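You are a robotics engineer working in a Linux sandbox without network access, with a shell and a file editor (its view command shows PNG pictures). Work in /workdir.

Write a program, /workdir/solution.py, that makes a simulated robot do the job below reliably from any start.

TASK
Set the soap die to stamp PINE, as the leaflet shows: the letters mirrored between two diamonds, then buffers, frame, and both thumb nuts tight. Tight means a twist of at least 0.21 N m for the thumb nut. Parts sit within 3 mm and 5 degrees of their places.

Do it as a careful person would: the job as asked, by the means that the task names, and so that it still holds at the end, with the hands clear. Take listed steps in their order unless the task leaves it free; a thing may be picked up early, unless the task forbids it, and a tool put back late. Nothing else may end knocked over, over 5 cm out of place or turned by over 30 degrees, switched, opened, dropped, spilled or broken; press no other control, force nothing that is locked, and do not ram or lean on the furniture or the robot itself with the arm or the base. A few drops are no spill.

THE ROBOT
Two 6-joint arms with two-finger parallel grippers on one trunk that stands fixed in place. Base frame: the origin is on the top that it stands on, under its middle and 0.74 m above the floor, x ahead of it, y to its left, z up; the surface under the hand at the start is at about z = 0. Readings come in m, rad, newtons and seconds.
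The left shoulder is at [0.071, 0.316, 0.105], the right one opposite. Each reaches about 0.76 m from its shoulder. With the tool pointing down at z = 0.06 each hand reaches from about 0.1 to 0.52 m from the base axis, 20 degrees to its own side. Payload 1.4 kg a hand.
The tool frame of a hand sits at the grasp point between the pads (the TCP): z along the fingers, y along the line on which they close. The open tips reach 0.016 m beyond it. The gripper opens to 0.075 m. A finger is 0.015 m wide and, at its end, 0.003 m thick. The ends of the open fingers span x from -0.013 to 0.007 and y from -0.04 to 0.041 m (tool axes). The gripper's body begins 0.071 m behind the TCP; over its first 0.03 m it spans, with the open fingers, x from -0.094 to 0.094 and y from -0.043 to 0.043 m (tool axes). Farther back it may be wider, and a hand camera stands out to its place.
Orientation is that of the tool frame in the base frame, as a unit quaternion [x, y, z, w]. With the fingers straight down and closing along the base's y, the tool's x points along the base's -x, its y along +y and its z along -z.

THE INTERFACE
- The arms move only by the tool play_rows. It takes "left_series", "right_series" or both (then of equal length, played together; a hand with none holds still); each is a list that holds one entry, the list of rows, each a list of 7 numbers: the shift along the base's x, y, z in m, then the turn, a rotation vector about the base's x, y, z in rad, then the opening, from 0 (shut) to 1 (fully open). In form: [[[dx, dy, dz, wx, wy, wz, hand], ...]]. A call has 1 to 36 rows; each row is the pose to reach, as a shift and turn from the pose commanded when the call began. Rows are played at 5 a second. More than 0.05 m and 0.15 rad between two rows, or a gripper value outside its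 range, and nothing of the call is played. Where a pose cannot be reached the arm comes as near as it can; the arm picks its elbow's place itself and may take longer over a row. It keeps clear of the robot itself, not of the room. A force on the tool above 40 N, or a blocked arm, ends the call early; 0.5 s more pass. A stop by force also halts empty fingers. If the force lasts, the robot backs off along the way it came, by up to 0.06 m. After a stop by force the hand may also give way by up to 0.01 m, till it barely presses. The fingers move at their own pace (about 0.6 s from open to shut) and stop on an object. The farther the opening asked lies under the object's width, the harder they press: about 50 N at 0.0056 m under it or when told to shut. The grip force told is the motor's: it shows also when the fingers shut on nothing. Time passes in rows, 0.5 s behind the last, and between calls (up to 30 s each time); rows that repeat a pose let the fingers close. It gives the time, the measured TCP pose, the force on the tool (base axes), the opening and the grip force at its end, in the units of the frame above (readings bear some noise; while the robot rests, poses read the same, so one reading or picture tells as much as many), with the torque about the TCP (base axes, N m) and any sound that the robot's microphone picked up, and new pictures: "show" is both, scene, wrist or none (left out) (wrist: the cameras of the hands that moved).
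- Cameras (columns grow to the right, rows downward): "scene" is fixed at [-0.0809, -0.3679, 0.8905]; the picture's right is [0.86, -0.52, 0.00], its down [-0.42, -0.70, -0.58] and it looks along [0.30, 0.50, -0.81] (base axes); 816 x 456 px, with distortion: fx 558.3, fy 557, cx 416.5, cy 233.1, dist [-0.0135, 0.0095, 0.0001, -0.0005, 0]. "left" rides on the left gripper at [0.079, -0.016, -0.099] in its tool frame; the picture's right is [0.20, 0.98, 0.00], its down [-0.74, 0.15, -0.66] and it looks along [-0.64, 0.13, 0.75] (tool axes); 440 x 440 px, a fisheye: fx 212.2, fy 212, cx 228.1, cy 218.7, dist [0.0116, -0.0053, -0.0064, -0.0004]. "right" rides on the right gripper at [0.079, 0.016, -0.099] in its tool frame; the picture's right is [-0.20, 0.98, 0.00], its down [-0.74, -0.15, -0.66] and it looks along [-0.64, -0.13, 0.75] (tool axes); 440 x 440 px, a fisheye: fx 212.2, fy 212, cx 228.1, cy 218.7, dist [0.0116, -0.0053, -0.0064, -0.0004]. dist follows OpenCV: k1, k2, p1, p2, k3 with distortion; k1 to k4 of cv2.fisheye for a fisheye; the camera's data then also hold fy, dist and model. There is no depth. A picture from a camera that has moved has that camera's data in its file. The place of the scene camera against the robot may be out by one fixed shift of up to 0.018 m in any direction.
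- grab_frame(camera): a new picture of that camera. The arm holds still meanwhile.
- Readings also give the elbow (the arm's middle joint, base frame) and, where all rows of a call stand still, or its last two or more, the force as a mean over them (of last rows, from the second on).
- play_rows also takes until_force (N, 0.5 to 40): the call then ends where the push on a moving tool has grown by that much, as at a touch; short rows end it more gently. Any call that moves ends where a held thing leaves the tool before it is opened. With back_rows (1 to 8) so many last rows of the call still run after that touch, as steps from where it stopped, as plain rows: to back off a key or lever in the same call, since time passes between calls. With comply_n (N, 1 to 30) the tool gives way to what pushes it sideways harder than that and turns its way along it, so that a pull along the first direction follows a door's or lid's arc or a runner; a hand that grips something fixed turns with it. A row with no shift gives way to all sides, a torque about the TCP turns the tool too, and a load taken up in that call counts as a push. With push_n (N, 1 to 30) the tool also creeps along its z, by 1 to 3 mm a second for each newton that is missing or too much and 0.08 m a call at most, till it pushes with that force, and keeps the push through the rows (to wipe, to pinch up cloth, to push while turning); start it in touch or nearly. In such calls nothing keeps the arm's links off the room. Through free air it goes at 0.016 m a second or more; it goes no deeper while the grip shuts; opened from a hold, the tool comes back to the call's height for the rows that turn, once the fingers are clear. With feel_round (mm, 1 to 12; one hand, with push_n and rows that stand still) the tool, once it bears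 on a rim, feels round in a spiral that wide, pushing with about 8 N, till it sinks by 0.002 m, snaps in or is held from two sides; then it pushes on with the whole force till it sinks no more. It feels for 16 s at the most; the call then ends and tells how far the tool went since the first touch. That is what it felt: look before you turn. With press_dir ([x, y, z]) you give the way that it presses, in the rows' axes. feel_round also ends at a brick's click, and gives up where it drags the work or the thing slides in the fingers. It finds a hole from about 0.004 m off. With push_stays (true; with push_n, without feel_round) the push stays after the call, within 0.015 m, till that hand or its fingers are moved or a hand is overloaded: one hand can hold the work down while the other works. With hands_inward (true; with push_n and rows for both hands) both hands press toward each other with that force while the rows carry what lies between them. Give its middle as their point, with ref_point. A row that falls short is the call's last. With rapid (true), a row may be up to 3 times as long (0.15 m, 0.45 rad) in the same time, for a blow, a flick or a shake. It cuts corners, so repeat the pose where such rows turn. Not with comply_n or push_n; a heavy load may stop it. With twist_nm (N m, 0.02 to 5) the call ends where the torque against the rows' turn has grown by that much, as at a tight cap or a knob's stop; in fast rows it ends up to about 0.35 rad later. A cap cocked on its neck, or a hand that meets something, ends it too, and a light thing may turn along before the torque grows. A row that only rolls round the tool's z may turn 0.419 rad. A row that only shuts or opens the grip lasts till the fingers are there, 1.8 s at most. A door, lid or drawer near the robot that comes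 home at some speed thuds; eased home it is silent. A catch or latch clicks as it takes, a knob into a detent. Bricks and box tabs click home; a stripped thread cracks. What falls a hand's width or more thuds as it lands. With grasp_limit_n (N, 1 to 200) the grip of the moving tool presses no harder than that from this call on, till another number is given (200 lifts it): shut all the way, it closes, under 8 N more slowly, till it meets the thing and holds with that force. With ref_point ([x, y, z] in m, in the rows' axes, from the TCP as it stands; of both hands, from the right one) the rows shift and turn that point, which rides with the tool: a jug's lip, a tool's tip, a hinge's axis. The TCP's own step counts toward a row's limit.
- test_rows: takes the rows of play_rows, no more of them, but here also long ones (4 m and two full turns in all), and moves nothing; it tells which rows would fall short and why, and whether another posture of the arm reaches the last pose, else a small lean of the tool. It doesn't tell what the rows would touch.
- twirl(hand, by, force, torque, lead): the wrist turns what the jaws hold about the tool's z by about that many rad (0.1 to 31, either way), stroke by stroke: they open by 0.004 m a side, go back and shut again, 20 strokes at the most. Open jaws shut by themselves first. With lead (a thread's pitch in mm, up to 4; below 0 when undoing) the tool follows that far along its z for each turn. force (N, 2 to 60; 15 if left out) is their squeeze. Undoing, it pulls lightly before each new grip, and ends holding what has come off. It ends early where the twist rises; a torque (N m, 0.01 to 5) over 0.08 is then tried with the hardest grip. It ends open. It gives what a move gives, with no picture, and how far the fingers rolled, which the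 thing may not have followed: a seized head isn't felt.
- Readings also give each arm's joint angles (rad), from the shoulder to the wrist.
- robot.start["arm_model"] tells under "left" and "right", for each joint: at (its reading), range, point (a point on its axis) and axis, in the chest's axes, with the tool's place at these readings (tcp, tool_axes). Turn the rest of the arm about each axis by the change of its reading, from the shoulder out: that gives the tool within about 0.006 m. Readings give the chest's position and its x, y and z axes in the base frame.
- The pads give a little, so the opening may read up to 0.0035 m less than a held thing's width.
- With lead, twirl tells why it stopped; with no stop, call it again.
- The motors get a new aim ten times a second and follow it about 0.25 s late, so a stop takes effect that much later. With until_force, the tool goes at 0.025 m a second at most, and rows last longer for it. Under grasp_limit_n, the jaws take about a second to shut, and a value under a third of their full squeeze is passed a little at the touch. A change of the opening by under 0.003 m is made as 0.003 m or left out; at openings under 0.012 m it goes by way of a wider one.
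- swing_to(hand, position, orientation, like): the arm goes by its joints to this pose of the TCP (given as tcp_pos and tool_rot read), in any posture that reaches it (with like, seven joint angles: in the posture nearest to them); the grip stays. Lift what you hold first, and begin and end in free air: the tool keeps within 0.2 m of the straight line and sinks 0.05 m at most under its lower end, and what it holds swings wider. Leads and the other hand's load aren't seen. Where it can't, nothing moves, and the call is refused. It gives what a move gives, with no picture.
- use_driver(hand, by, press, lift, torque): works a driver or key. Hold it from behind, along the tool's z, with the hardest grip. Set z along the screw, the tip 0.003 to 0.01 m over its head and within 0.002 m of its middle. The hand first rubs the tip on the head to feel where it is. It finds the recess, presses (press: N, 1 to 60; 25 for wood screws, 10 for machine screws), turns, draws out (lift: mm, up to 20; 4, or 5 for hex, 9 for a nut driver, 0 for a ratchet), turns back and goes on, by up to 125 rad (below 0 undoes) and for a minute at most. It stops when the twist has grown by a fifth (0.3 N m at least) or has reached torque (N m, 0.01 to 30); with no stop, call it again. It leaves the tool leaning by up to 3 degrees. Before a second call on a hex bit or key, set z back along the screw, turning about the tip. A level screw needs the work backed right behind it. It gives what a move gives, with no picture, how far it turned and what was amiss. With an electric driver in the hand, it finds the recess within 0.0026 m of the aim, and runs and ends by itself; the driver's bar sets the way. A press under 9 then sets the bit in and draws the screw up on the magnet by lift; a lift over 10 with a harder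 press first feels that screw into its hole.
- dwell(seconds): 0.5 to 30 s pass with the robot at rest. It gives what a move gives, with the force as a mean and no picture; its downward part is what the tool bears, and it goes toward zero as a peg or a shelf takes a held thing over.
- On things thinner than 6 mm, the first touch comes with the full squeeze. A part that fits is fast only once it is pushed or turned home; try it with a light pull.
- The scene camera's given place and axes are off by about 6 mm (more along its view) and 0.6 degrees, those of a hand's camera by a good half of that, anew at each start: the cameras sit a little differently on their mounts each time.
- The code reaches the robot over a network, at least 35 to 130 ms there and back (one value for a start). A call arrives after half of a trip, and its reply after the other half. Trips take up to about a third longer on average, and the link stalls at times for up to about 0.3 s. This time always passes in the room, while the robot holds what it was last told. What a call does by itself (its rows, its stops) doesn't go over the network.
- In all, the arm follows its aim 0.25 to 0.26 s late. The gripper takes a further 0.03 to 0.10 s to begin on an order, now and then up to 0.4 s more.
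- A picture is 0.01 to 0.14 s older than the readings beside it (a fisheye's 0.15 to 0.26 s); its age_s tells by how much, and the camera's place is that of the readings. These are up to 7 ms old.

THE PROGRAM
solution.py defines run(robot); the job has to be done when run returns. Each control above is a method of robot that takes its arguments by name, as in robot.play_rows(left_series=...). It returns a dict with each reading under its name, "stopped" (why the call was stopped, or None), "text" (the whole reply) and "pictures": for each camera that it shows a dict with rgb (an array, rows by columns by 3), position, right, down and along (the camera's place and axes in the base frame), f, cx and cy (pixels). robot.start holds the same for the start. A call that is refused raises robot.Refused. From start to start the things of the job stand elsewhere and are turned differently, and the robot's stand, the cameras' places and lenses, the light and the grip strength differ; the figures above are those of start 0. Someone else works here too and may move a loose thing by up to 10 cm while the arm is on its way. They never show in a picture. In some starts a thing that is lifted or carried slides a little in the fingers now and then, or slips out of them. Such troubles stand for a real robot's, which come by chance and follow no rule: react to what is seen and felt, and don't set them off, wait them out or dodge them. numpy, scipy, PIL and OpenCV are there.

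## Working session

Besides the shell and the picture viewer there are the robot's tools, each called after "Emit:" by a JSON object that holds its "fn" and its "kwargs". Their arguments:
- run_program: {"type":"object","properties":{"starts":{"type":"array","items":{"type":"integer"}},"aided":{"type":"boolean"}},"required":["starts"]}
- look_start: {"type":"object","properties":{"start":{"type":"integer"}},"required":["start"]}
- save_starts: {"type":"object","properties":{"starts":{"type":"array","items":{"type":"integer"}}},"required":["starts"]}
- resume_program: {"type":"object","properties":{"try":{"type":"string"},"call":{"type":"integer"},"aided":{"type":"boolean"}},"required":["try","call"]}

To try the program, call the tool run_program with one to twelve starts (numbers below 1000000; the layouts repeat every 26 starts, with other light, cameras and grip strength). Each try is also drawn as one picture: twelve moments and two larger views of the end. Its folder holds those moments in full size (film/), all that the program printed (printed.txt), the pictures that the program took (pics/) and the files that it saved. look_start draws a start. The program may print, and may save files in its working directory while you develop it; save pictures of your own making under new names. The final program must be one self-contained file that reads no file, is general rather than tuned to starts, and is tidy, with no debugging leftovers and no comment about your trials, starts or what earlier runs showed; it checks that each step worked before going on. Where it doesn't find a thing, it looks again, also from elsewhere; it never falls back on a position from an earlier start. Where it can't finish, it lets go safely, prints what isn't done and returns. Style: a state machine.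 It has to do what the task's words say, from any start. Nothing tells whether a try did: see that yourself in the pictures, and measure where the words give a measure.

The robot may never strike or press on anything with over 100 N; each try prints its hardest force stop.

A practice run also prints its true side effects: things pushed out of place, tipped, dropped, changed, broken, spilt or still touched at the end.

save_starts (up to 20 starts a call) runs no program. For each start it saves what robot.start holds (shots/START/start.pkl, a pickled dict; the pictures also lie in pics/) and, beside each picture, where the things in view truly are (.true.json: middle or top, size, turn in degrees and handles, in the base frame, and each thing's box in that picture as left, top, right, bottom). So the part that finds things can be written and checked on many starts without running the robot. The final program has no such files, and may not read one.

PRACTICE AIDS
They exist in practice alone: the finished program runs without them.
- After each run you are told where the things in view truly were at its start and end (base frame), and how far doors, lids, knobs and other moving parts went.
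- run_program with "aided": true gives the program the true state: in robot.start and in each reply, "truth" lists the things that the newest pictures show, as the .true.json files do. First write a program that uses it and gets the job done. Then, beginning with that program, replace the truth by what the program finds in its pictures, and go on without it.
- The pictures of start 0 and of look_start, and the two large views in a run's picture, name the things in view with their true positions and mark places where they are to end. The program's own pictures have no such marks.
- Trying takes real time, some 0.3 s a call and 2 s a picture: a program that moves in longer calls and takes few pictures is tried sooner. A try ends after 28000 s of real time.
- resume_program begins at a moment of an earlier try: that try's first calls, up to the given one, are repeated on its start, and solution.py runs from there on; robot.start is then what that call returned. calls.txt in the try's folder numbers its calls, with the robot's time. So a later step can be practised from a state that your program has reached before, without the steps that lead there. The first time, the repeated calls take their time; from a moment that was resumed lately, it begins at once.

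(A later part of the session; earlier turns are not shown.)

```bash
cd /workdir && cat src/10_geometry.py src/20_arm.py src/30_view.py src/40_shapes.py
```

```text
import contextlib
import itertools
from dataclasses import dataclass

import cv2
import numpy as np
from scipy.spatial.transform import Rotation

DEG = np.pi / 180
MM = 1e-3
X, Y, Z = np.eye(3)


# ---------------------------------------------------------------- geometry

def unit(v):
    return v / (np.linalg.norm(v, axis=-1, keepdims=True) + 1e-12)


def rot(vector):
    return Rotation.from_rotvec(vector).as_matrix()


def pose(rotation=np.eye(3), place=(0, 0, 0)):
    """A 4x4 pose, or a stack of them."""
    rotation = np.asarray(rotation)
    T = np.zeros(rotation.shape[:-2] + (4, 4))
    T[..., :3, :3], T[..., :3, 3], T[..., 3, 3] = rotation, place, 1
    return T


def flat(x=0.0, y=0.0, z=0.0, yaw=0.0):
    return pose(rot(Z * yaw), (x, y, z))


def inv(T):
    back = np.swapaxes(T[..., :3, :3], -1, -2)
    return pose(back, -(back @ T[..., :3, 3:])[..., 0])


def apply(T, points):
    return np.asarray(points) @ T[:3, :3].T + T[:3, 3]


def heading(T):
    return np.arctan2(T[1, 0], T[0, 0])


def wrap(angle, period=2 * np.pi):
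    return (angle + period / 2) % period - period / 2


def angle_between(a, b):
    return np.arccos(np.clip(np.dot(unit(a), unit(b)), -1, 1))


def lean(T):
    return np.arccos(np.clip(T[..., 2, 2], -1, 1))


def moved(T, step):
    """T shifted by step[:3] and turned about its own origin by step[3:], in base axes."""
    step = np.asarray(step, float)
    return pose(rot(step[..., 3:]) @ T[..., :3, :3], T[..., :3, 3] + step[..., :3])


def shifted(T, shift):
    return pose(T[..., :3, :3], T[..., :3, 3] + shift)


def step_to(A, B):
    """The step for which moved(A, step) is B."""
    turn = Rotation.from_matrix(B[..., :3, :3] @ np.swapaxes(A[..., :3, :3], -1, -2)).as_rotvec()
    return np.concatenate([B[..., :3, 3] - A[..., :3, 3], turn], -1)


def upright(T, z):
    """T laid level at the height z, with its heading kept."""
    return flat(T[0, 3], T[1, 3], z, heading(T))


def spread(shift_mm, turn_deg, axes=np.eye(3)):
    """The covariance of a step, from its standard deviations along and about the given axes."""
    deviations = np.r_[np.broadcast_to(shift_mm, 3) * MM, np.broadcast_to(turn_deg, 3) * DEG]
    both = np.kron(np.eye(2), axes)
    return both @ np.diag(deviations ** 2) @ both.T


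def lever(offset):
    """The matrix that carries a small step over to a point at this offset."""
    M = np.eye(6)
    M[:3, 3:] = np.cross(np.eye(3), offset).T
    return M


# ---------------------------------------------------------------- the arms

SIDES = ('left', 'right')
JOINTS = [0, 1, 3, 4, 5, 6]
FULL_OPENING = 0.075
FRICTION_LAG = np.array([0.25, 0.7, 0.6, 0.45, 0.35, 0.3]) * DEG
JOINT_MARGIN = np.array([5, 5, 3, 2, 5, 3]) * DEG

# How an arm truly stands against its readings: the usual size and the spread of each error.
OFFSET, SAG, PLAY, STAND, MOUNT = slice(0, 6), slice(6, 12), slice(12, 18), slice(18, 21), slice(21, 27)
ERROR_MEAN = np.r_[np.zeros(6), np.array([0, 0.03, 0.25, 0.8, 0.8, 0]) * DEG, np.array([0.08, 0, 0, 0, 0, 0]) * DEG,
                   0, 0, -1.3 * DEG, np.zeros(6)]
ERROR_SPREAD = np.r_[np.array([2, 2, 2, 3, 3, 5]) * DEG, np.array([0.01, 0.08, 0.12, 0.4, 0.6, 0.01]) * DEG,
                     np.array([0.1, 0.03, 0.03, 0.03, 0.04, 0.04]) * DEG, 1.5 * MM, 0.3 * DEG, 0.5 * DEG,
                     np.array([3, 3, 7]) * MM, np.full(3, 0.4 * DEG)]


def camera_pose(picture):
    axes = np.array([picture['right'], picture['down'], picture['along']]).T
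    return pose(Rotation.from_matrix(axes).as_matrix(), picture['position'])


class Arm:
    """The kinematics of one arm, its learnt errors, and what it was last told and read."""

    def __init__(self, start, side):
        model, chest = start['arm_model'][side], np.array(start['chest position'])
        self.side = side
        self.zero = np.array(model['at'])[JOINTS]
        self.limits = np.array(model['range'])[JOINTS].T
        self.points = np.array(model['point'])[JOINTS] + chest
        self.axes = unit(np.array(model['axis'])[JOINTS])
        self.skews = np.array([np.cross(np.eye(3), axis) for axis in self.axes])
        self.tool0 = pose(Rotation.from_matrix(np.array(model['tool_axes']).T).as_matrix(), model['tcp'] + chest)
        self.foot = self.points[0]
        self.errors = ERROR_MEAN.copy()
        self.read(start)
        self.command, self.grip = self.q.copy(), FULL_OPENING
        self.given_mount = inv(self.chain(self.q)[0]) @ camera_pose(start['pictures'][side])
        self.white, self.barred, self.mishaps = None, [], 0

    def chain(self, q):
        """The tool's pose as read, and each joint's axis and point, for one or many postures."""
        turn = (q - self.zero)[..., None, None]
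        R = np.eye(3) + np.sin(turn) * self.skews + (1 - np.cos(turn)) * (self.skews @ self.skews)
        links = pose(R, self.points - (R @ self.points[..., None])[..., 0])
        for i in range(1, 6):
            links[..., i, :, :] = links[..., i - 1, :, :] @ links[..., i, :, :]
        axes = (links[..., :3, :3] @ self.axes[..., None])[..., 0]
        points = (links[..., :3, :3] @ self.points[..., None])[..., 0] + links[..., :3, 3]
        return links[..., 5, :, :] @ self.tool0, axes, points

    def jacobian(self, q):
        T, axes, points = self.chain(q)
        return T, np.swapaxes(np.concatenate([np.cross(axes, T[..., None, :3, 3] - points), axes], -1), -1, -2)

    def load(self, q):
        """The torque that the arm's own weight puts on each joint."""
        T, axes, p = self.chain(q)
        p = np.moveaxis(p, -2, 0)
        masses = ((1.4, (p[1] + p[2]) / 2, 1), (1.0, (p[2] + p[3]) / 2, 2), (0.45, p[4], 3),
                  (0.75, 0.6 * p[5] + 0.4 * T[..., :3, 3], 5))
        moments = sum(np.cross(centre - p, -9.81 * mass * Z).T * (np.arange(6) <= last)
                      for mass, centre, last in masses)
        return (np.moveaxis(moments.T, 0, -2) * axes).sum(-1)

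    def stand(self, errors):
        lift, roll, pitch = errors[STAND]
        R = rot([roll, pitch, 0])
        return pose(R, self.foot - R @ self.foot + lift * Z)

    def tool_at(self, q, play=0.0, errors=None, load=None):
        """Where the tool truly is when the joints read q."""
        e = self.errors if errors is None else errors
        load = self.load(q) if load is None else load
        return self.stand(e) @ self.chain(q + e[OFFSET] + e[SAG] * load + e[PLAY] * play)[0]

    def mount(self, errors=None):
        return self.given_mount @ moved(np.eye(4), (self.errors if errors is None else errors)[MOUNT])

    @property
    def play(self):
        return np.tanh((self.q - self.command) / 0.004)

    @property
    def tool(self):
        return self.tool_at(self.q, self.play)

    def solve(self, T):
        """The joint readings that put the tool at T (one pose or many), and whether it is in reach."""
        goal = inv(self.stand(self.errors)) @ T
        q = np.zeros(T.shape[:-2] + (6,)) + [0, 0.3, 1.5, 1.2, np.pi / 2, 0]
        azimuth = self.azimuth(goal[..., :3, 3])
        q[..., 0] = azimuth * self.axes[0, 2]
        q[..., 5] = wrap(np.arctan2(-goal[..., 0, 1], goal[..., 1, 1]) - azimuth)
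        for _ in range(25):
            now, J = self.jacobian(q)
            miss = step_to(now, goal)
            Jt = np.swapaxes(J, -1, -2)
            change = np.linalg.solve(Jt @ J + 2e-5 * np.eye(6), Jt @ miss[..., None])[..., 0]
            q = q + change / np.maximum(1, np.abs(change).max(-1, keepdims=True) / 0.4)
            if np.abs(miss).max() < 1e-5:
                break
        q[..., 5] = wrap(q[..., 5])
        true = q
        for _ in range(3):
            q = true - self.errors[OFFSET] - self.errors[SAG] * self.load(q)
        inside = (q > self.limits[0] + JOINT_MARGIN) & (q < self.limits[1] - JOINT_MARGIN)
        return q, inside.all(-1) & (np.abs(miss).max(-1) < 3e-4)

    def azimuth(self, place):
        return np.arctan2(place[..., 1] - self.foot[1], place[..., 0] - self.foot[0])

    def radius(self, place):
        return np.hypot(place[..., 1] - self.foot[1], place[..., 0] - self.foot[0])

    def read(self, reply):
        """Takes the joint angles from a reply and sharpens them with the finer reading of the TCP."""
        q = np.array(reply[f'{self.side}_joint angles'])[JOINTS]
        T, J = self.jacobian(q)
        told = pose(Rotation.from_quat(reply[f'{self.side}_tool_rot']).as_matrix(), reply[f'{self.side}_tcp_pos'])
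        self.q = q + J.T @ np.linalg.solve(J @ J.T + np.diag([0.002] * 3 + [0.5] * 3), step_to(T, told))
        self.opening = reply[f'{self.side}_opening']

    def read_picture(self, picture):
        """Takes the joint angles from the camera's place that comes with a picture."""
        for _ in range(3):
            T, J = self.jacobian(self.q)
            self.q = self.q + np.linalg.solve(J, step_to(T, camera_pose(picture) @ inv(self.given_mount)))


def hand_down(place, yaw):
    """The tool pointing down at a place, closing across the direction yaw."""
    return pose(rot(Z * yaw) @ np.diag([-1.0, 1, -1]), place)


# ---------------------------------------------------------------- pictures

FINGER_SECTIONS = ((0.0165, -0.005, 0.007, 0.003), (-0.012, -0.020, 0.012, 0.008),
                   (-0.056, -0.040, 0.018, 0.024), (-0.075, -0.040, 0.018, 0.024))
FINGER_TIPS = np.array([[0.0043, -0.039, 0.0153], [0.0043, 0.039, 0.0153]])
TABLE_COLOUR = np.array([220.0, 208.0, 168.0])


class View:
    """One picture of a hand camera, with the arm's state when it was taken."""

    def __init__(self, arm, picture):
        arm.read_picture(picture)
        self.arm, self.raw = arm, picture['rgb']
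        self.focal = np.array([picture['f'], picture['fy']])
        self.centre = np.array([picture['cx'], picture['cy']])
        self.distortion = np.array(picture['dist'])
        self.q, self.play, self.opening = arm.q.copy(), arm.play, arm.opening
        self.load = arm.load(self.q)
        self._colour = self._clear = None
        self.update()

    def update(self):
        self.tool = self.arm.tool_at(self.q, self.play, load=self.load)
        self.camera = self.tool @ self.arm.mount()
        self.eye = self.camera[:3, 3]

    def _bend(self, angle):
        return 1 + np.polyval(np.r_[self.distortion[::-1], 0], angle ** 2)

    def project_local(self, points):
        radius = np.hypot(points[..., 0], points[..., 1]) + 1e-12
        angle = np.arctan2(radius, points[..., 2])
        return points[..., :2] * (angle * self._bend(angle) / radius)[..., None] * self.focal + self.centre

    def project(self, points):
        return self.project_local(apply(inv(self.camera), points))

    def rays_local(self, pixels):
        plane = (np.asarray(pixels, float) - self.centre) / self.focal
        radius = np.linalg.norm(plane, axis=-1, keepdims=True) + 1e-12
        angle = radius
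        for _ in range(6):
            angle = radius / self._bend(angle)
        return np.concatenate([plane * np.sin(angle) / radius, np.cos(angle)], -1)

    def ground(self, pixels, z):
        """Where the rays of these pixels meet the level z."""
        rays = self.rays_local(pixels) @ self.camera[:3, :3].T
        return self.eye + rays * (z - self.eye[2]) / np.minimum(rays[..., 2:], -1e-3)

    @property
    def colour(self):
        """The picture with the camera's colour cast taken out, so that the table has its usual colour."""
        if self._colour is None:
            self._colour = (self.raw * (TABLE_COLOUR / self.arm.white)).astype(np.float32)
        return self._colour

    @property
    def clear(self):
        """Which pixels lie inside the lens's circle and beside the hand."""
        if self._clear is None:
            rows, columns = np.indices(self.raw.shape[:2])
            rays = self.rays_local(np.dstack([columns, rows])[::4, ::4])
            in_tool = rays @ self.arm.mount()[:3, :3].T
            free = (rays[..., 2] > np.cos(62 * DEG)) & (np.arctan2(-in_tool[..., 0], in_tool[..., 2]) < 60 * DEG)
            mask = cv2.resize(free.astype(np.uint8), rows.shape[::-1], interpolation=cv2.INTER_NEAREST)
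            for side in (-1, 1):
                rings = [[(x, side * (self.opening / 2 + y), z) for x in (x0, x1) for y in (0, thick)]
                         for z, x0, x1, thick in FINGER_SECTIONS]
                for a, b in zip(rings, rings[1:]):
                    corners = self.project_local(apply(inv(self.arm.mount()), np.array(a + b)))
                    cv2.fillConvexPoly(mask, cv2.convexHull(np.round(corners).astype(np.int32)), 0)
            self._clear = cv2.erode(mask, np.ones((5, 5), np.uint8), borderValue=0)
        return self._clear

    def sample(self, image, pixels, how=cv2.INTER_LINEAR):
        grid = pixels.astype(np.float32).reshape(-1, pixels.shape[-2], 2)
        return cv2.remap(image, grid, None, how).reshape(pixels.shape[:-1] + image.shape[2:])

    def sees(self, points, blockers=()):
        """Which of these points are in the picture, hidden neither by the hand nor by a blocking body."""
        seen = self.sample(self.clear, self.project(points), cv2.INTER_NEAREST) > 0
        for body in blockers:
            seen &= ~body.hides(self.eye, points)
        return seen

    def forget_pixels(self):
        self._colour = self._clear = None


# ---------------------------------------------------------------- the things and their edges

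# Mixes of red, green and blue that fall off across an edge, from the face to what lies beyond it.
NONE, BRIGHT, DARK, GREY, STRIPE, RUBBER, BLUE, BLUE_RIM, BRASS, BROWN, GLYPH = range(11)
CONTRASTS = np.array([(0, 0, 0), (0.3, 0.4, 0.3), (-0.3, -0.4, -0.3), (-0.5, -0.5, 1), (0.7, -0.7, 0),
                      (0.5, -0.8, 0), (-0.7, 0, 0.7), (-0.9, 0, 0.4), (-1, 2, -1.2), (0.45, 0, -0.9),
                      (0.2, 0.5, 0)], np.float32)


def rectangle(half_x, half_y, y=0.0):
    return np.array([(-half_x, y - half_y), (half_x, y - half_y), (half_x, y + half_y), (-half_x, y + half_y)])


def circle(radius, x=0.0, corners=24):
    turn = np.arange(corners) * 2 * np.pi / corners
    return np.c_[x + radius * np.cos(turn), radius * np.sin(turn)]


def edge(a, b, face, side, contrasts, step):
    """Sample points of an edge between two faces: place, direction, both normals and three contrasts,
    which apply when only the first face, only the second or both are turned to the camera."""
    length = np.linalg.norm(b - a)
    count = max(1, int(round(length / step)) - 1)
    share = np.arange(1, count + 1)[:, None] / (count + 1)
    return np.hstack([a + share * (b - a), np.tile(np.r_[(b - a) / length, face, side, contrasts], (count, 1))])


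def outline(corners, z, face, contrasts, step):
    """The edges of a level polygon; what it bounds lies to the left of its sides."""
    points = np.c_[corners, np.full(len(corners), z)]
    return np.vstack([edge(a, b, face, unit(np.cross(b - a, Z)), contrasts, step)
                      for a, b in zip(points, np.roll(points, -1, 0))])


def mark(corners, z, contrast, step, face=Z):
    return outline(corners, z, face, (contrast, NONE, contrast), step)


def prism(corners, bottom, top, contrasts, step):
    """The edges of an upright prism; the contrasts are those of its caps' edges."""
    points = np.c_[corners, np.zeros(len(corners))]
    normals = unit(np.cross(np.roll(points, -1, 0) - points, Z))
    posts = [edge(p + bottom * Z, p + top * Z, before, after, (contrasts[1], contrasts[1], NONE), step)
             for p, before, after in zip(points, np.roll(normals, 1, 0), normals)]
    return np.vstack([outline(corners, top, Z, contrasts, step), outline(corners, bottom, -Z, contrasts, step)] + posts)


@dataclass(eq=False)
class Shape:
    name: str
    half: np.ndarray
    edges: np.ndarray
    round: bool = False


@dataclass(eq=False)
class Body:
    """A thing of a known shape; T is the pose of its middle."""
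    shape: Shape
    T: np.ndarray
    sure: bool = True

    @property
    def place(self):
        return self.T[:3, 3]

    def hides(self, eye, points, margin=1.2 * MM):
        """Which of the points lie behind this body, seen from the eye."""
        back = inv(self.T)
        start, way = apply(back, eye), (points - eye) @ self.T[:3, :3]
        half = self.shape.half + margin
        with np.errstate(divide='ignore', invalid='ignore'):
            ends = np.stack([(-half - start) / way, (half - start) / way])
        enter, leave = ends.min(0).max(-1), ends.max(0).min(-1)
        return (enter < leave) & (leave > 0) & (enter < 1)

    def distance(self, points):
        """How far the points are outside this body (below zero: inside)."""
        local = np.abs((points - self.place) @ self.T[:3, :3])
        if self.shape.round:
            local = np.stack([np.hypot(local[..., 0], local[..., 1]), 0 * local[..., 1], local[..., 2]], -1)
        over = local - self.shape.half
        return np.linalg.norm(np.maximum(over, 0), axis=-1) + np.minimum(over.max(-1), 0)


DIE_HEIGHT = 0.020
DIE_TOP = DIE_HEIGHT / 2
STRIPE_Y = -0.03375
STUD_X, STUD_TOP = 0.100, 0.052
DIE = Shape('die', np.array([0.130, 0.040, DIE_TOP]), np.vstack([
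    outline(rectangle(0.130, 0.0403, 0.0004), DIE_TOP, Z, (GREY, NONE, NONE), 3 * MM),
    mark(rectangle(0.080, 0.00295, STRIPE_Y), DIE_TOP, STRIPE, 3 * MM),
    mark(rectangle(0.0774, 0.0162), DIE_TOP, DARK, 2.5 * MM)]))
TRAY_FLOOR = 0.005
TRAY = Shape('tray', np.array([0.100, 0.110, 0.006]),
             prism(rectangle(0.100, 0.110), -0.006, 0.006, (BROWN, BROWN, NONE), 4 * MM))
BOARD = Shape('peg board', np.array([0.110, 0.022, 0.004]),
              prism(rectangle(0.110, 0.022), -0.004, 0.004, (BROWN, BROWN, NONE), 3 * MM))
PEG = Shape('peg', np.array([0.003, 0.003, 0.008]), None, True)
STUD = Shape('stud', np.array([0.004, 0.004, 0.016]), None, True)
FRAME = Shape('frame', np.array([0.118, 0.027, 0.003]), np.vstack(
    [prism(rectangle(0.118, 0.027), -0.003, 0.003, (BLUE_RIM, BLUE_RIM, NONE), 3 * MM),
     mark(rectangle(0.078, 0.0165)[::-1], 0.003, BLUE, 3 * MM)]
    + [mark(circle(0.005, x, 12)[::-1], 0.003, BLUE, 3 * MM) for x in (-0.1, 0.1)]))
BUFFER = Shape('buffer', np.array([0.011, 0.011, 0.006]), np.vstack(
    [prism(circle(0.011), -0.006, 0.006, (RUBBER, RUBBER, NONE), 1.5 * MM)]
    + [mark(circle(0.0043, 0, 12)[::-1], 0.006 * side, RUBBER, 1.5 * MM, side * Z) for side in (-1, 1)]), True)
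NUT = Shape('thumb nut', np.array([0.015, 0.015, 0.0075]), np.vstack(
    [prism(circle(0.0148), -0.0015, 0.0075, (BRASS, BROWN, BRASS), 1.5 * MM),
     mark(circle(0.0042, 0, 12)[::-1], 0.0075, BRIGHT, 1.5 * MM)]), True)


def glyph_outlines(w=8.4, h=11.45, t=4.25):
    """The outlines of the mirrored glyphs on upright blocks, in mm."""
    v, g, m = w - t, h - t, t / 2
    return {
        'diamond': [[(0, -9.85), (7.55, 0), (0, 9.85), (-7.55, 0)]],
        'P': [[(v, -h), (w, -h), (w, h), (-4.75, h), (-w, 8.55), (-w, -0.25), (-4.75, -3.1), (v, -3.1)],
              [(-v, 1.1), (-v, g), (v, g), (v, 1.1)]],
        'I': [[(-5.5, -h), (5.5, -h), (5.5, -g), (m, -g), (m, g), (5.5, g), (5.5, h), (-5.5, h), (-5.5, g),
               (-m, g), (-m, -g), (-5.5, -g)]],
        'N': [[(-w, -h), (-v, -h), (v, 3), (v, -h), (w, -h), (w, h), (v, h), (-v, -3), (-v, h), (-w, h)]],
        'E': [[(-w, -h), (w, -h), (w, h), (-w, h), (-w, g), (v, g), (v, m), (-6.4, m), (-6.4, -m), (v, -m),
               (v, -g), (-w, -g)]],
        'L': [[(-w, -h), (w, -h), (w, h), (v, h), (v, -g), (-w, -g)]],
        'T': [[(-m, -h), (m, -h), (m, g), (w, g), (w, h), (-w, h), (-w, g), (-m, g)]],
        'H': [[(-w, -h), (-v, -h), (-v, -m), (v, -m), (v, -h), (w, -h), (w, h), (v, h), (v, m), (-v, m),
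               (-v, h), (-w, h)]]}


GLYPHS = glyph_outlines()
BLOCK_HALF = np.array([0.011, 0.015, 0.014])
BLOCKS = {name: Shape(name, BLOCK_HALF, np.vstack(
    [prism(rectangle(0.0111, 0.0149), -0.0124, 0.0116, (NONE, BROWN, NONE), 2 * MM),
     mark(rectangle(0.0103, 0.0144), 0.0117, DARK, 2.5 * MM)]
    + [mark(np.array(corners) * MM, 0.014, GLYPH, 1.6 * MM) for corners in outlines]))
    for name, outlines in GLYPHS.items()}
```

```bash
cd /workdir && cat src/45_fit.py src/50_calibration.py src/60_finding.py
```

```text
# ---------------------------------------------------------------- fitting a shape to pictures

EDGE_NOISE, EDGE_BIAS = 0.9, 0.25
LOOSE = spread(12, 4)


@dataclass
class Fit:
    T: np.ndarray
    information: np.ndarray
    support: float
    count: int

    def good(self, support, count):
        return self.support >= support and self.count >= count


def match_edges(view, edges, T, reach, blockers):
    """For the edge points that the view should show: where the picture has the edge, and how clearly."""
    eye = apply(inv(T), view.eye)
    towards = unit(eye - edges[:, :3])
    first, second = (towards * edges[:, 6:9]).sum(1) > 0, (towards * edges[:, 9:12]).sum(1) > 0
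    contrast = np.select([first & second, first, second], [edges[:, 14], edges[:, 12], edges[:, 13]]).astype(int)
    keep = (contrast != NONE) & view.sees(apply(T, edges[:, :3]), blockers)
    edges, contrast = edges[keep], contrast[keep]
    if not len(edges):
        return None
    at, ahead, beyond = view.project(apply(T, edges[:, :3] + 1e-4 * np.stack(
        [0 * edges[:, :3], edges[:, 3:6], edges[:, 9:12]])))
    along = unit(ahead - at)
    normal = along[:, ::-1] * [1, -1]
    normal *= np.sign((normal * (beyond - at)).sum(1))[:, None]
    offsets = np.arange(-reach - 1.5, reach + 1.6, 0.5)
    pixels = at[:, None] + offsets[:, None] * normal[:, None] + np.array([-1, 0, 1])[:, None, None, None] * along[:, None]
    colours = view.sample(view.colour, pixels, cv2.INTER_CUBIC).mean(0)
    gain = np.clip(100 / (colours.mean((1, 2)) + 1), 1, 2)
    profile = (colours * CONTRASTS[contrast][:, None]).sum(-1) * gain[:, None]
    fall = profile[:, :-2] - profile[:, 2:]
    fall = (fall[:, :-2] + 2 * fall[:, 1:-1] + fall[:, 2:]) / 4
    before, here, after, offsets = fall[:, :-2], fall[:, 1:-1], fall[:, 2:], offsets[3:-3]
    peaks = np.where((here >= before) & (here > after), here, 0)
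    best = np.arange(len(edges)), np.argmax(peaks * np.exp(-0.5 * (offsets / reach) ** 2), 1)
    bend = np.minimum(before[best] - 2 * here[best] + after[best], -1e-6)
    offset = offsets[best[1]] + 0.5 * np.clip(0.5 * (before[best] - after[best]) / bend, -1, 1)
    return edges[:, :3], at + offset[:, None] * normal, normal, np.clip((peaks[best] - 3) / 5, 0, 1), contrast


def edge_misses(view, T, points, found, normal):
    """How many pixels each edge point is off, and how that changes with a step of T."""
    world = apply(T, points)
    pixels = view.project(world + 1e-5 * np.vstack([np.zeros(3), np.eye(3)])[:, None])
    miss = ((pixels - found) * normal).sum(-1)
    slope = (miss[1:] - miss[0]).T / 1e-5
    return miss[0], np.hstack([slope, np.cross(world - T[:3, 3], slope)])


def fit(shape, guess, views, prior, blockers=(), reaches=(6, 3, 2), start=None):
    """The pose near the guess (whose covariance is prior) at which the shape's edges meet the pictures'."""
    T, stiffness = guess if start is None else start, np.linalg.inv(prior)
    information, hits = np.zeros((6, 6)), np.zeros(0)
    for reach in reaches:
        matches = [(view, match_edges(view, shape.edges, T, reach, blockers)) for view in views]
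        for width in np.maximum(reach * np.array([0.6, 0.36, 0.22]), 0.7):
            information, pull, hits = np.zeros((6, 6)), -stiffness @ step_to(guess, T), np.zeros(0)
            for view, match in matches:
                if match is not None:
                    miss, J = edge_misses(view, T, *match[:3])
                    weight = match[3] / (1 + (miss / width) ** 2) ** 2 / EDGE_NOISE ** 2
                    kinds = np.eye(len(CONTRASTS))[match[4]] * weight[:, None]
                    shared = J.T @ kinds / (kinds.sum(0) + EDGE_BIAS ** -2)
                    gain = J.T * weight - shared @ kinds.T
                    information += gain @ J
                    pull -= gain @ miss
                    hits = np.r_[hits, match[3] * np.exp(-0.5 * (miss / 0.8) ** 2)]
            T = moved(T, np.linalg.solve(information + stiffness, pull))
    return Fit(T, information, hits.mean() if len(hits) else 0.0, len(hits))


# ---------------------------------------------------------------- learning the arms' errors

MODEL_NOISE = spread(0.45, 0.2)


def table_white(views):
    """The colour that the table has in this camera."""
    pixels = np.vstack([view.raw[view.clear > 0][::7] for view in views]).astype(float)
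    pixels = pixels[(pixels[:, 1] > 0.8 * pixels[:, 0]) & (pixels[:, 2] > 0.5 * pixels[:, 0]) & (pixels[:, 1] > 90)]
    return np.median(pixels[pixels[:, 1] > np.percentile(pixels[:, 1], 30)], 0)


def find_finger_tips(views):
    """The pixels of both open finger tips, which stay dark while the background changes."""
    brightest = np.max([view.raw[..., 1] for view in views], 0).astype(np.float32)
    view, tips = views[0], []
    for tip in FINGER_TIPS:
        end, root = view.project_local(apply(inv(view.arm.given_mount), [tip, tip * [1, 1.1, 0] - 0.004 * Z]))
        left, top = int(end[0]) - 22, int(end[1]) - 18
        patch = cv2.resize(brightest[top:top + 48, left:left + 44], None, fx=8, fy=8, interpolation=cv2.INTER_CUBIC)
        dark = (patch < np.percentile(patch, [5, 55]).mean()).astype(np.uint8)
        _, labels, stats, _ = cv2.connectedComponentsWithStats(dark)
        rows, columns = np.nonzero(labels == 1 + np.argmax(stats[1:, cv2.CC_STAT_AREA]))
        pixels = (np.c_[columns, rows] + 0.5) / 8 - 0.5 + (left, top)
        advance = pixels @ unit(end - root)
        tips.append(pixels[advance > advance.max() - 2].mean(0))
    return np.array(tips)


class Calibration:
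    """Fits both arms' errors, and the places of large things at rest, to all pictures of those things."""

    def __init__(self, arms):
        self.arms = arms
        self.sightings = {arm: [] for arm in arms}
        self.tips = {}
        self.covariance = np.diag(np.tile(ERROR_SPREAD, len(arms)) ** 2)

    def add(self, view, body, found):
        carry = lever(found.T[:3, 3] - view.tool[:3, 3])
        noise = np.linalg.inv(found.information + np.linalg.inv(LOOSE) / 4) + carry @ MODEL_NOISE @ carry.T
        self.sightings[view.arm].append((view, body, inv(view.camera) @ found.T, np.linalg.inv(np.linalg.cholesky(noise))))

    def arm_misses(self, arm, errors, places):
        """The weighted misses of one arm's sightings, and those of its finger tips."""
        views, bodies, seen, weights = zip(*self.sightings[arm])
        q, play, load = (np.array([getattr(view, name) for view in views]) for name in ('q', 'play', 'load'))
        cameras = arm.tool_at(q, play, errors, load) @ arm.mount(errors)
        steps = step_to(cameras @ np.array(seen), np.array([places[body] for body in bodies]))
        return (np.array(weights) @ steps[..., None])[..., 0]

    def solve(self, rounds=3):
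        bodies = list(dict.fromkeys(sighting[1] for arm in self.arms for sighting in self.sightings[arm]))
        size = len(ERROR_MEAN)
        spreads = np.r_[np.tile(ERROR_SPREAD, len(self.arms)), np.ones(3 * len(bodies))]
        for _ in range(rounds):
            H = np.diag(spreads ** -2.0)
            pull = np.r_[np.concatenate([ERROR_MEAN - arm.errors for arm in self.arms]), np.zeros(3 * len(bodies))]
            pull /= spreads ** 2
            for k, arm in enumerate(self.arms):
                columns = np.r_[k * size:(k + 1) * size, len(self.arms) * size:len(spreads)]
                for misses in (self._sighting_misses, self._tip_misses):
                    miss = misses(arm, bodies, np.zeros(len(columns)))
                    if not miss.size:
                        continue
                    J = np.stack([(misses(arm, bodies, step) - miss).ravel() / 1e-6
                                  for step in 1e-6 * np.eye(len(columns))], 1)
                    weight = np.repeat(1 / (1 + (miss ** 2).mean(1) / 6), miss.shape[1])
                    H[np.ix_(columns, columns)] += J.T @ (J * weight[:, None])
                    pull[columns] -= J.T @ (weight * miss.ravel())
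            self.covariance = np.linalg.inv(H)
            change = self.covariance @ pull
            for k, arm in enumerate(self.arms):
                arm.errors = arm.errors + change[k * size:(k + 1) * size]
            for body, (dx, dy, turn) in zip(bodies, change[len(self.arms) * size:].reshape(-1, 3)):
                body.T = moved(body.T, (dx, dy, 0, 0, 0, turn))

    def _sighting_misses(self, arm, bodies, step):
        if not self.sightings[arm]:
            return np.zeros(0)
        size = len(ERROR_MEAN)
        places = {body: moved(body.T, (dx, dy, 0, 0, 0, turn)) if dx or dy or turn else body.T
                  for body, (dx, dy, turn) in zip(bodies, step[size:].reshape(-1, 3))}
        return self.arm_misses(arm, arm.errors + step[:size], places)

    def _tip_misses(self, arm, bodies, step):
        if arm not in self.tips:
            return np.zeros(0)
        view, pixels = self.tips[arm]
        mount = arm.mount(arm.errors + step[:len(ERROR_MEAN)])
        return (view.project_local(apply(inv(mount), FINGER_TIPS)) - pixels).reshape(1, -1) / 0.5


# ---------------------------------------------------------------- finding things

def patches(view, mask, z, least):
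    """The patches of a pixel mask, laid on the level z: middle, heading, length, width and points of each."""
    count, labels, stats, _ = cv2.connectedComponentsWithStats((mask & (view.clear > 0)).astype(np.uint8))
    for label in np.nonzero(stats[:, cv2.CC_STAT_AREA] >= least)[0]:
        if label == 0:
            continue
        points = view.ground(np.argwhere(labels == label)[:, ::-1], z)
        if np.linalg.norm(points - view.eye, axis=1).max() > 0.75:
            continue
        middle, sides, turn = cv2.minAreaRect(points[:, :2].astype(np.float32))
        turn = turn * DEG + (np.pi / 2 if sides[1] > sides[0] else 0)
        yield flat(*middle, z, turn), max(sides), min(sides), points


def best_fit(fits):
    return max(fits, key=lambda found: found.support * min(found.count, 150), default=None)


def find_die(view):
    """The die, from its red stripe."""
    red, green, blue = np.moveaxis(view.colour, -1, 0)
    stripe = (red > 1.6 * green) & (red > 90) & (green < 1.5 * blue + 8)
    return best_fit(fit(DIE, T @ flat(yaw=turn) @ flat(y=-STRIPE_Y, z=-DIE_TOP), [view], LOOSE, reaches=(8, 5, 3, 2, 2))
                    for T, length, width, _ in patches(view, stripe, DIE_HEIGHT, 60)
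                    if 0.135 < length < 0.19 and width < 0.016 for turn in (0, np.pi))


def find_frame(view):
    red, green, blue = np.moveaxis(view.colour, -1, 0)
    paint = (blue > 1.4 * red + 8) & (blue > 1.15 * green)
    return best_fit(fit(FRAME, shifted(T, -FRAME.half * Z), [view], LOOSE, reaches=(8, 5, 3, 2, 2))
                    for T, length, width, _ in patches(view, paint, 0.019, 250)
                    if 0.205 < length < 0.28 and 0.04 < width < 0.085)


def wood_mask(view):
    red, green, blue = np.moveaxis(view.colour, -1, 0)
    return cv2.morphologyEx((blue < 0.52 * red).astype(np.uint8), cv2.MORPH_CLOSE, np.ones((7, 7), np.uint8)) > 0


def find_tray(view):
    return best_fit(fit(TRAY, shifted(T, -TRAY.half * Z) @ flat(yaw=turn), [view], LOOSE, reaches=(10, 6, 3, 2, 2))
                    for T, length, width, _ in patches(view, wood_mask(view), 0.012, 2000)
                    if 0.205 < length < 0.26 and 0.187 < width < 0.235 for turn in (0, np.pi / 2))


def find_board(view):
    return best_fit(fit(BOARD, shifted(T, -BOARD.half * Z), [view], spread((15, 15, 1), (0.5, 0.5, 6)),
                        reaches=(12, 8, 5, 3, 2))
                    for T, length, width, _ in patches(view, wood_mask(view), 0.008, 600)
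                    if 0.205 < length < 0.275 and 0.038 < width < 0.085)


def glyph_templates(turns=36, reach=18):
    """Each glyph on its plate at each turn, one sample a millimetre, and where the plate lies."""
    x, y = np.meshgrid(np.arange(-reach, reach + 1), np.arange(-reach, reach + 1))
    templates, plates = [], []
    for turn in np.arange(turns) * 2 * np.pi / turns:
        R = rot(Z * turn)[:2, :2]
        plates.append((np.abs(np.dstack([x, y]) @ R) < (10, 14)).all(-1).ravel())
        for outlines in GLYPHS.values():
            fine = np.zeros((4 * len(x),) * 2, np.float32)
            cv2.fillPoly(fine, [np.round((np.array(c) @ R.T + reach) * 4 + 1.5).astype(np.int32) for c in outlines], 1)
            drawn = cv2.GaussianBlur(cv2.resize(fine, x.shape, interpolation=cv2.INTER_AREA), (0, 0), 1.0).ravel()
            templates.append(unit((drawn - drawn[plates[-1]].mean()) * plates[-1]))
    return np.array(templates, np.float32), np.array(plates, np.float32)


GLYPH_TEMPLATES, GLYPH_PLATES = glyph_templates()


def level_grid(middle, half, z, step=MM):
    along = np.arange(-half, half + step / 2, step)
    x, y = np.meshgrid(middle[0] + along, middle[1] + along)
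    return np.dstack([x, y, np.full_like(x, z)])


def read_glyph(view, middle, z):
    """The glyph that matches best near a place on the level z: how well, its block's shape and pose."""
    patch = view.sample(view.colour, view.project(level_grid(middle, 0.025, z)))[..., 1]
    windows = np.lib.stride_tricks.sliding_window_view(patch, (37, 37)).reshape(-1, 37 * 37)
    variance = (windows ** 2) @ GLYPH_PLATES.T - (windows @ GLYPH_PLATES.T) ** 2 / GLYPH_PLATES.sum(1)
    match = windows @ GLYPH_TEMPLATES.T / np.sqrt(np.repeat(variance, len(GLYPHS), 1) + 2e4)
    row, column, turn, glyph = np.unravel_index(np.argmax(match), (15, 15, len(GLYPH_PLATES), len(GLYPHS)))
    T = flat(middle[0] + (column - 7) * MM, middle[1] + (row - 7) * MM, z - BLOCK_HALF[2],
             turn * 2 * np.pi / len(GLYPH_PLATES))
    return match.max(), list(BLOCKS.values())[glyph], T


def glyph_places(view, middle, half, z):
    """Places on the level z where the picture has yellow amid black."""
    grid = level_grid(middle, half, z, 2 * MM)
    pixels = view.project(grid)
    red, green, blue = np.moveaxis(view.sample(view.colour, pixels), -1, 0)
    clear = view.sample(view.clear, pixels, cv2.INTER_NEAREST) > 0
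    black = cv2.blur((clear & (red < 85) & (green > 0.7 * red - 8)).astype(np.float32), (13, 13))
    yellow = cv2.blur((clear & (green > 95) & (green > 0.76 * red)).astype(np.float32), (9, 9))
    score = cv2.GaussianBlur(np.minimum(black, 0.3) * np.minimum(yellow, 0.5), (0, 0), 2.5)
    return grid[(score > 0.02) & (score == cv2.dilate(score, np.ones((9, 9))))]


def rubber_mask(view):
    red, green, blue = np.moveaxis(view.colour, -1, 0)
    return (red > 2.9 * green) & (red > 50)


def brass_mask(view):
    smooth = cv2.GaussianBlur(view.colour, (0, 0), 0.8)
    red, green, blue = np.moveaxis(smooth, -1, 0)
    return (smooth @ CONTRASTS[BRASS] > 4 + 0.1 * red) & (red > 0.98 * green) & (red > 50)


def surfaces(shape):
    """The heights on which a loose part may stand: the table's and that of its own stand."""
    return np.array([0, {BUFFER: 0.008, NUT: 0.008, FRAME: 0.014}.get(shape, TRAY_FLOOR)])


def face_up(shape, T):
    """A buffer is the same either way up."""
    return T @ np.diag([1, -1, -1, 1]) if shape is BUFFER and T[2, 2] < 0 else T


def fit_level(shape, T, height, views, blockers=()):
    return fit(shape, upright(T, height), views, spread((5, 5, 0.4), (0.4, 0.4, 6)), blockers, (5, 3, 2, 2))


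def set_down(shape, found, views, blockers):
    """The fit of a part that stands level on a surface, where the pictures bear that out."""
    heights = surfaces(shape) + shape.half[2]
    height = heights[np.argmin(np.abs(heights - found.T[2, 3]))]
    if lean(found.T) < 12 * DEG and abs(height - found.T[2, 3]) < 4 * MM:
        level = fit_level(shape, found.T, height, views, blockers)
        if level.support > found.support - 0.06:
            return level
    return found


def fit_round(shape, place, views, blockers=()):
    """A round part near a place, whichever way it lies: upright, leaning or on its side."""
    ways = [(0, 0)] + [(40, k * 45) for k in range(8)] + [(90, k * 30) for k in range(6 if shape is BUFFER else 12)]
    fits = []
    for tip, turn in ways:
        guess = pose(rot(Z * turn * DEG) @ rot(Y * tip * DEG), place)
        fits.append(fit(shape, guess, views, spread((7, 7, 4), 15), blockers, (7, 4, 2, 2)))
        if fits[0].support > 0.72 and lean(fits[0].T) < 8 * DEG:
            break
    best = max(fits, key=lambda found: found.support)
    best.T = face_up(shape, best.T)
    return set_down(shape, best, views, blockers)


def fit_leaning(shape, T, views, blockers=()):
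    """A block or the frame near a pose, level or leaning a little."""
    tip = (8 if shape is FRAME else 22) * DEG
    guesses = [T] + [moved(T, (0, 0, 0, *(tip * way), 0)) for way in circle(1, corners=8)]
    fits = [fit(shape, guess, views, spread(7, 10), blockers, (8, 5, 3, 2, 2)) for guess in guesses]
    return set_down(shape, max(fits, key=lambda found: found.support), views, blockers)


def on_paper(view, place):
    """Whether a place is ringed by white, as the drawings on the leaflet are."""
    ring = place + np.c_[circle(0.035), np.zeros(24)]
    red, _, blue = view.sample(view.colour, view.project(ring)).T
    return np.mean((blue > 0.87 * red) & (red > 130)) > 0.3


def colour_mask(view, shape):
    return (rubber_mask if shape is BUFFER else brass_mask)(view).astype(np.uint8)


def has_colour(view, shape, T):
    """Whether a round part's face, where it is turned to the camera, has the part's colour."""
    facing = unit(view.eye - T[:3, 3]) @ T[:3, 2]
    ring = apply(T, np.c_[circle(0.7 * shape.half[0]), np.full(24, np.sign(facing) * shape.half[2])])
    shown = view.sample(colour_mask(view, shape), view.project(ring), cv2.INTER_NEAREST)[view.sees(ring)]
    return abs(facing) < 0.25 or (len(shown) > 8 and shown.mean() > 0.7)


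def round_places(view, shape):
    """Where the picture has patches of a round part's colour and size."""
    mask = cv2.morphologyEx(colour_mask(view, shape), cv2.MORPH_OPEN, np.ones((2, 2), np.uint8)) > 0
    return [shifted(T, -0.006 * Z)[:3, 3] for T, length, width, _ in patches(view, mask, 0.018, 30)
            if 1.1 < length / shape.half[0] < 3.8 and width > 0.009 and not on_paper(view, T[:3, 3])]


def find_blocks(view, middle, half):
    """The type blocks that stand upright in a square round a place."""
    blocks = []
    for place in glyph_places(view, middle, half, 0.032):
        match, shape, T = read_glyph(view, place, 0.032)
        if match > 0.78:
            found = fit(shape, T, [view], spread((5, 5, 6), (3, 3, 6)), reaches=(4, 3, 2, 2))
            if found.good(0.47, 60):
                blocks.append(Body(shape, found.T, sure=False))
    return blocks


def shows_table(view, points):
    """Which of these points have the colour of bare table."""
    red, green, blue = np.moveaxis(view.sample(view.colour, view.project(points)), -1, 0)
    return ((red > 70) & (np.abs(green / (red + 1) - 0.93) < 0.07) & (np.abs(blue / (red + 1) - 0.7) < 0.17)
            & (np.linalg.norm(points - view.eye, axis=-1) < 0.5))
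```

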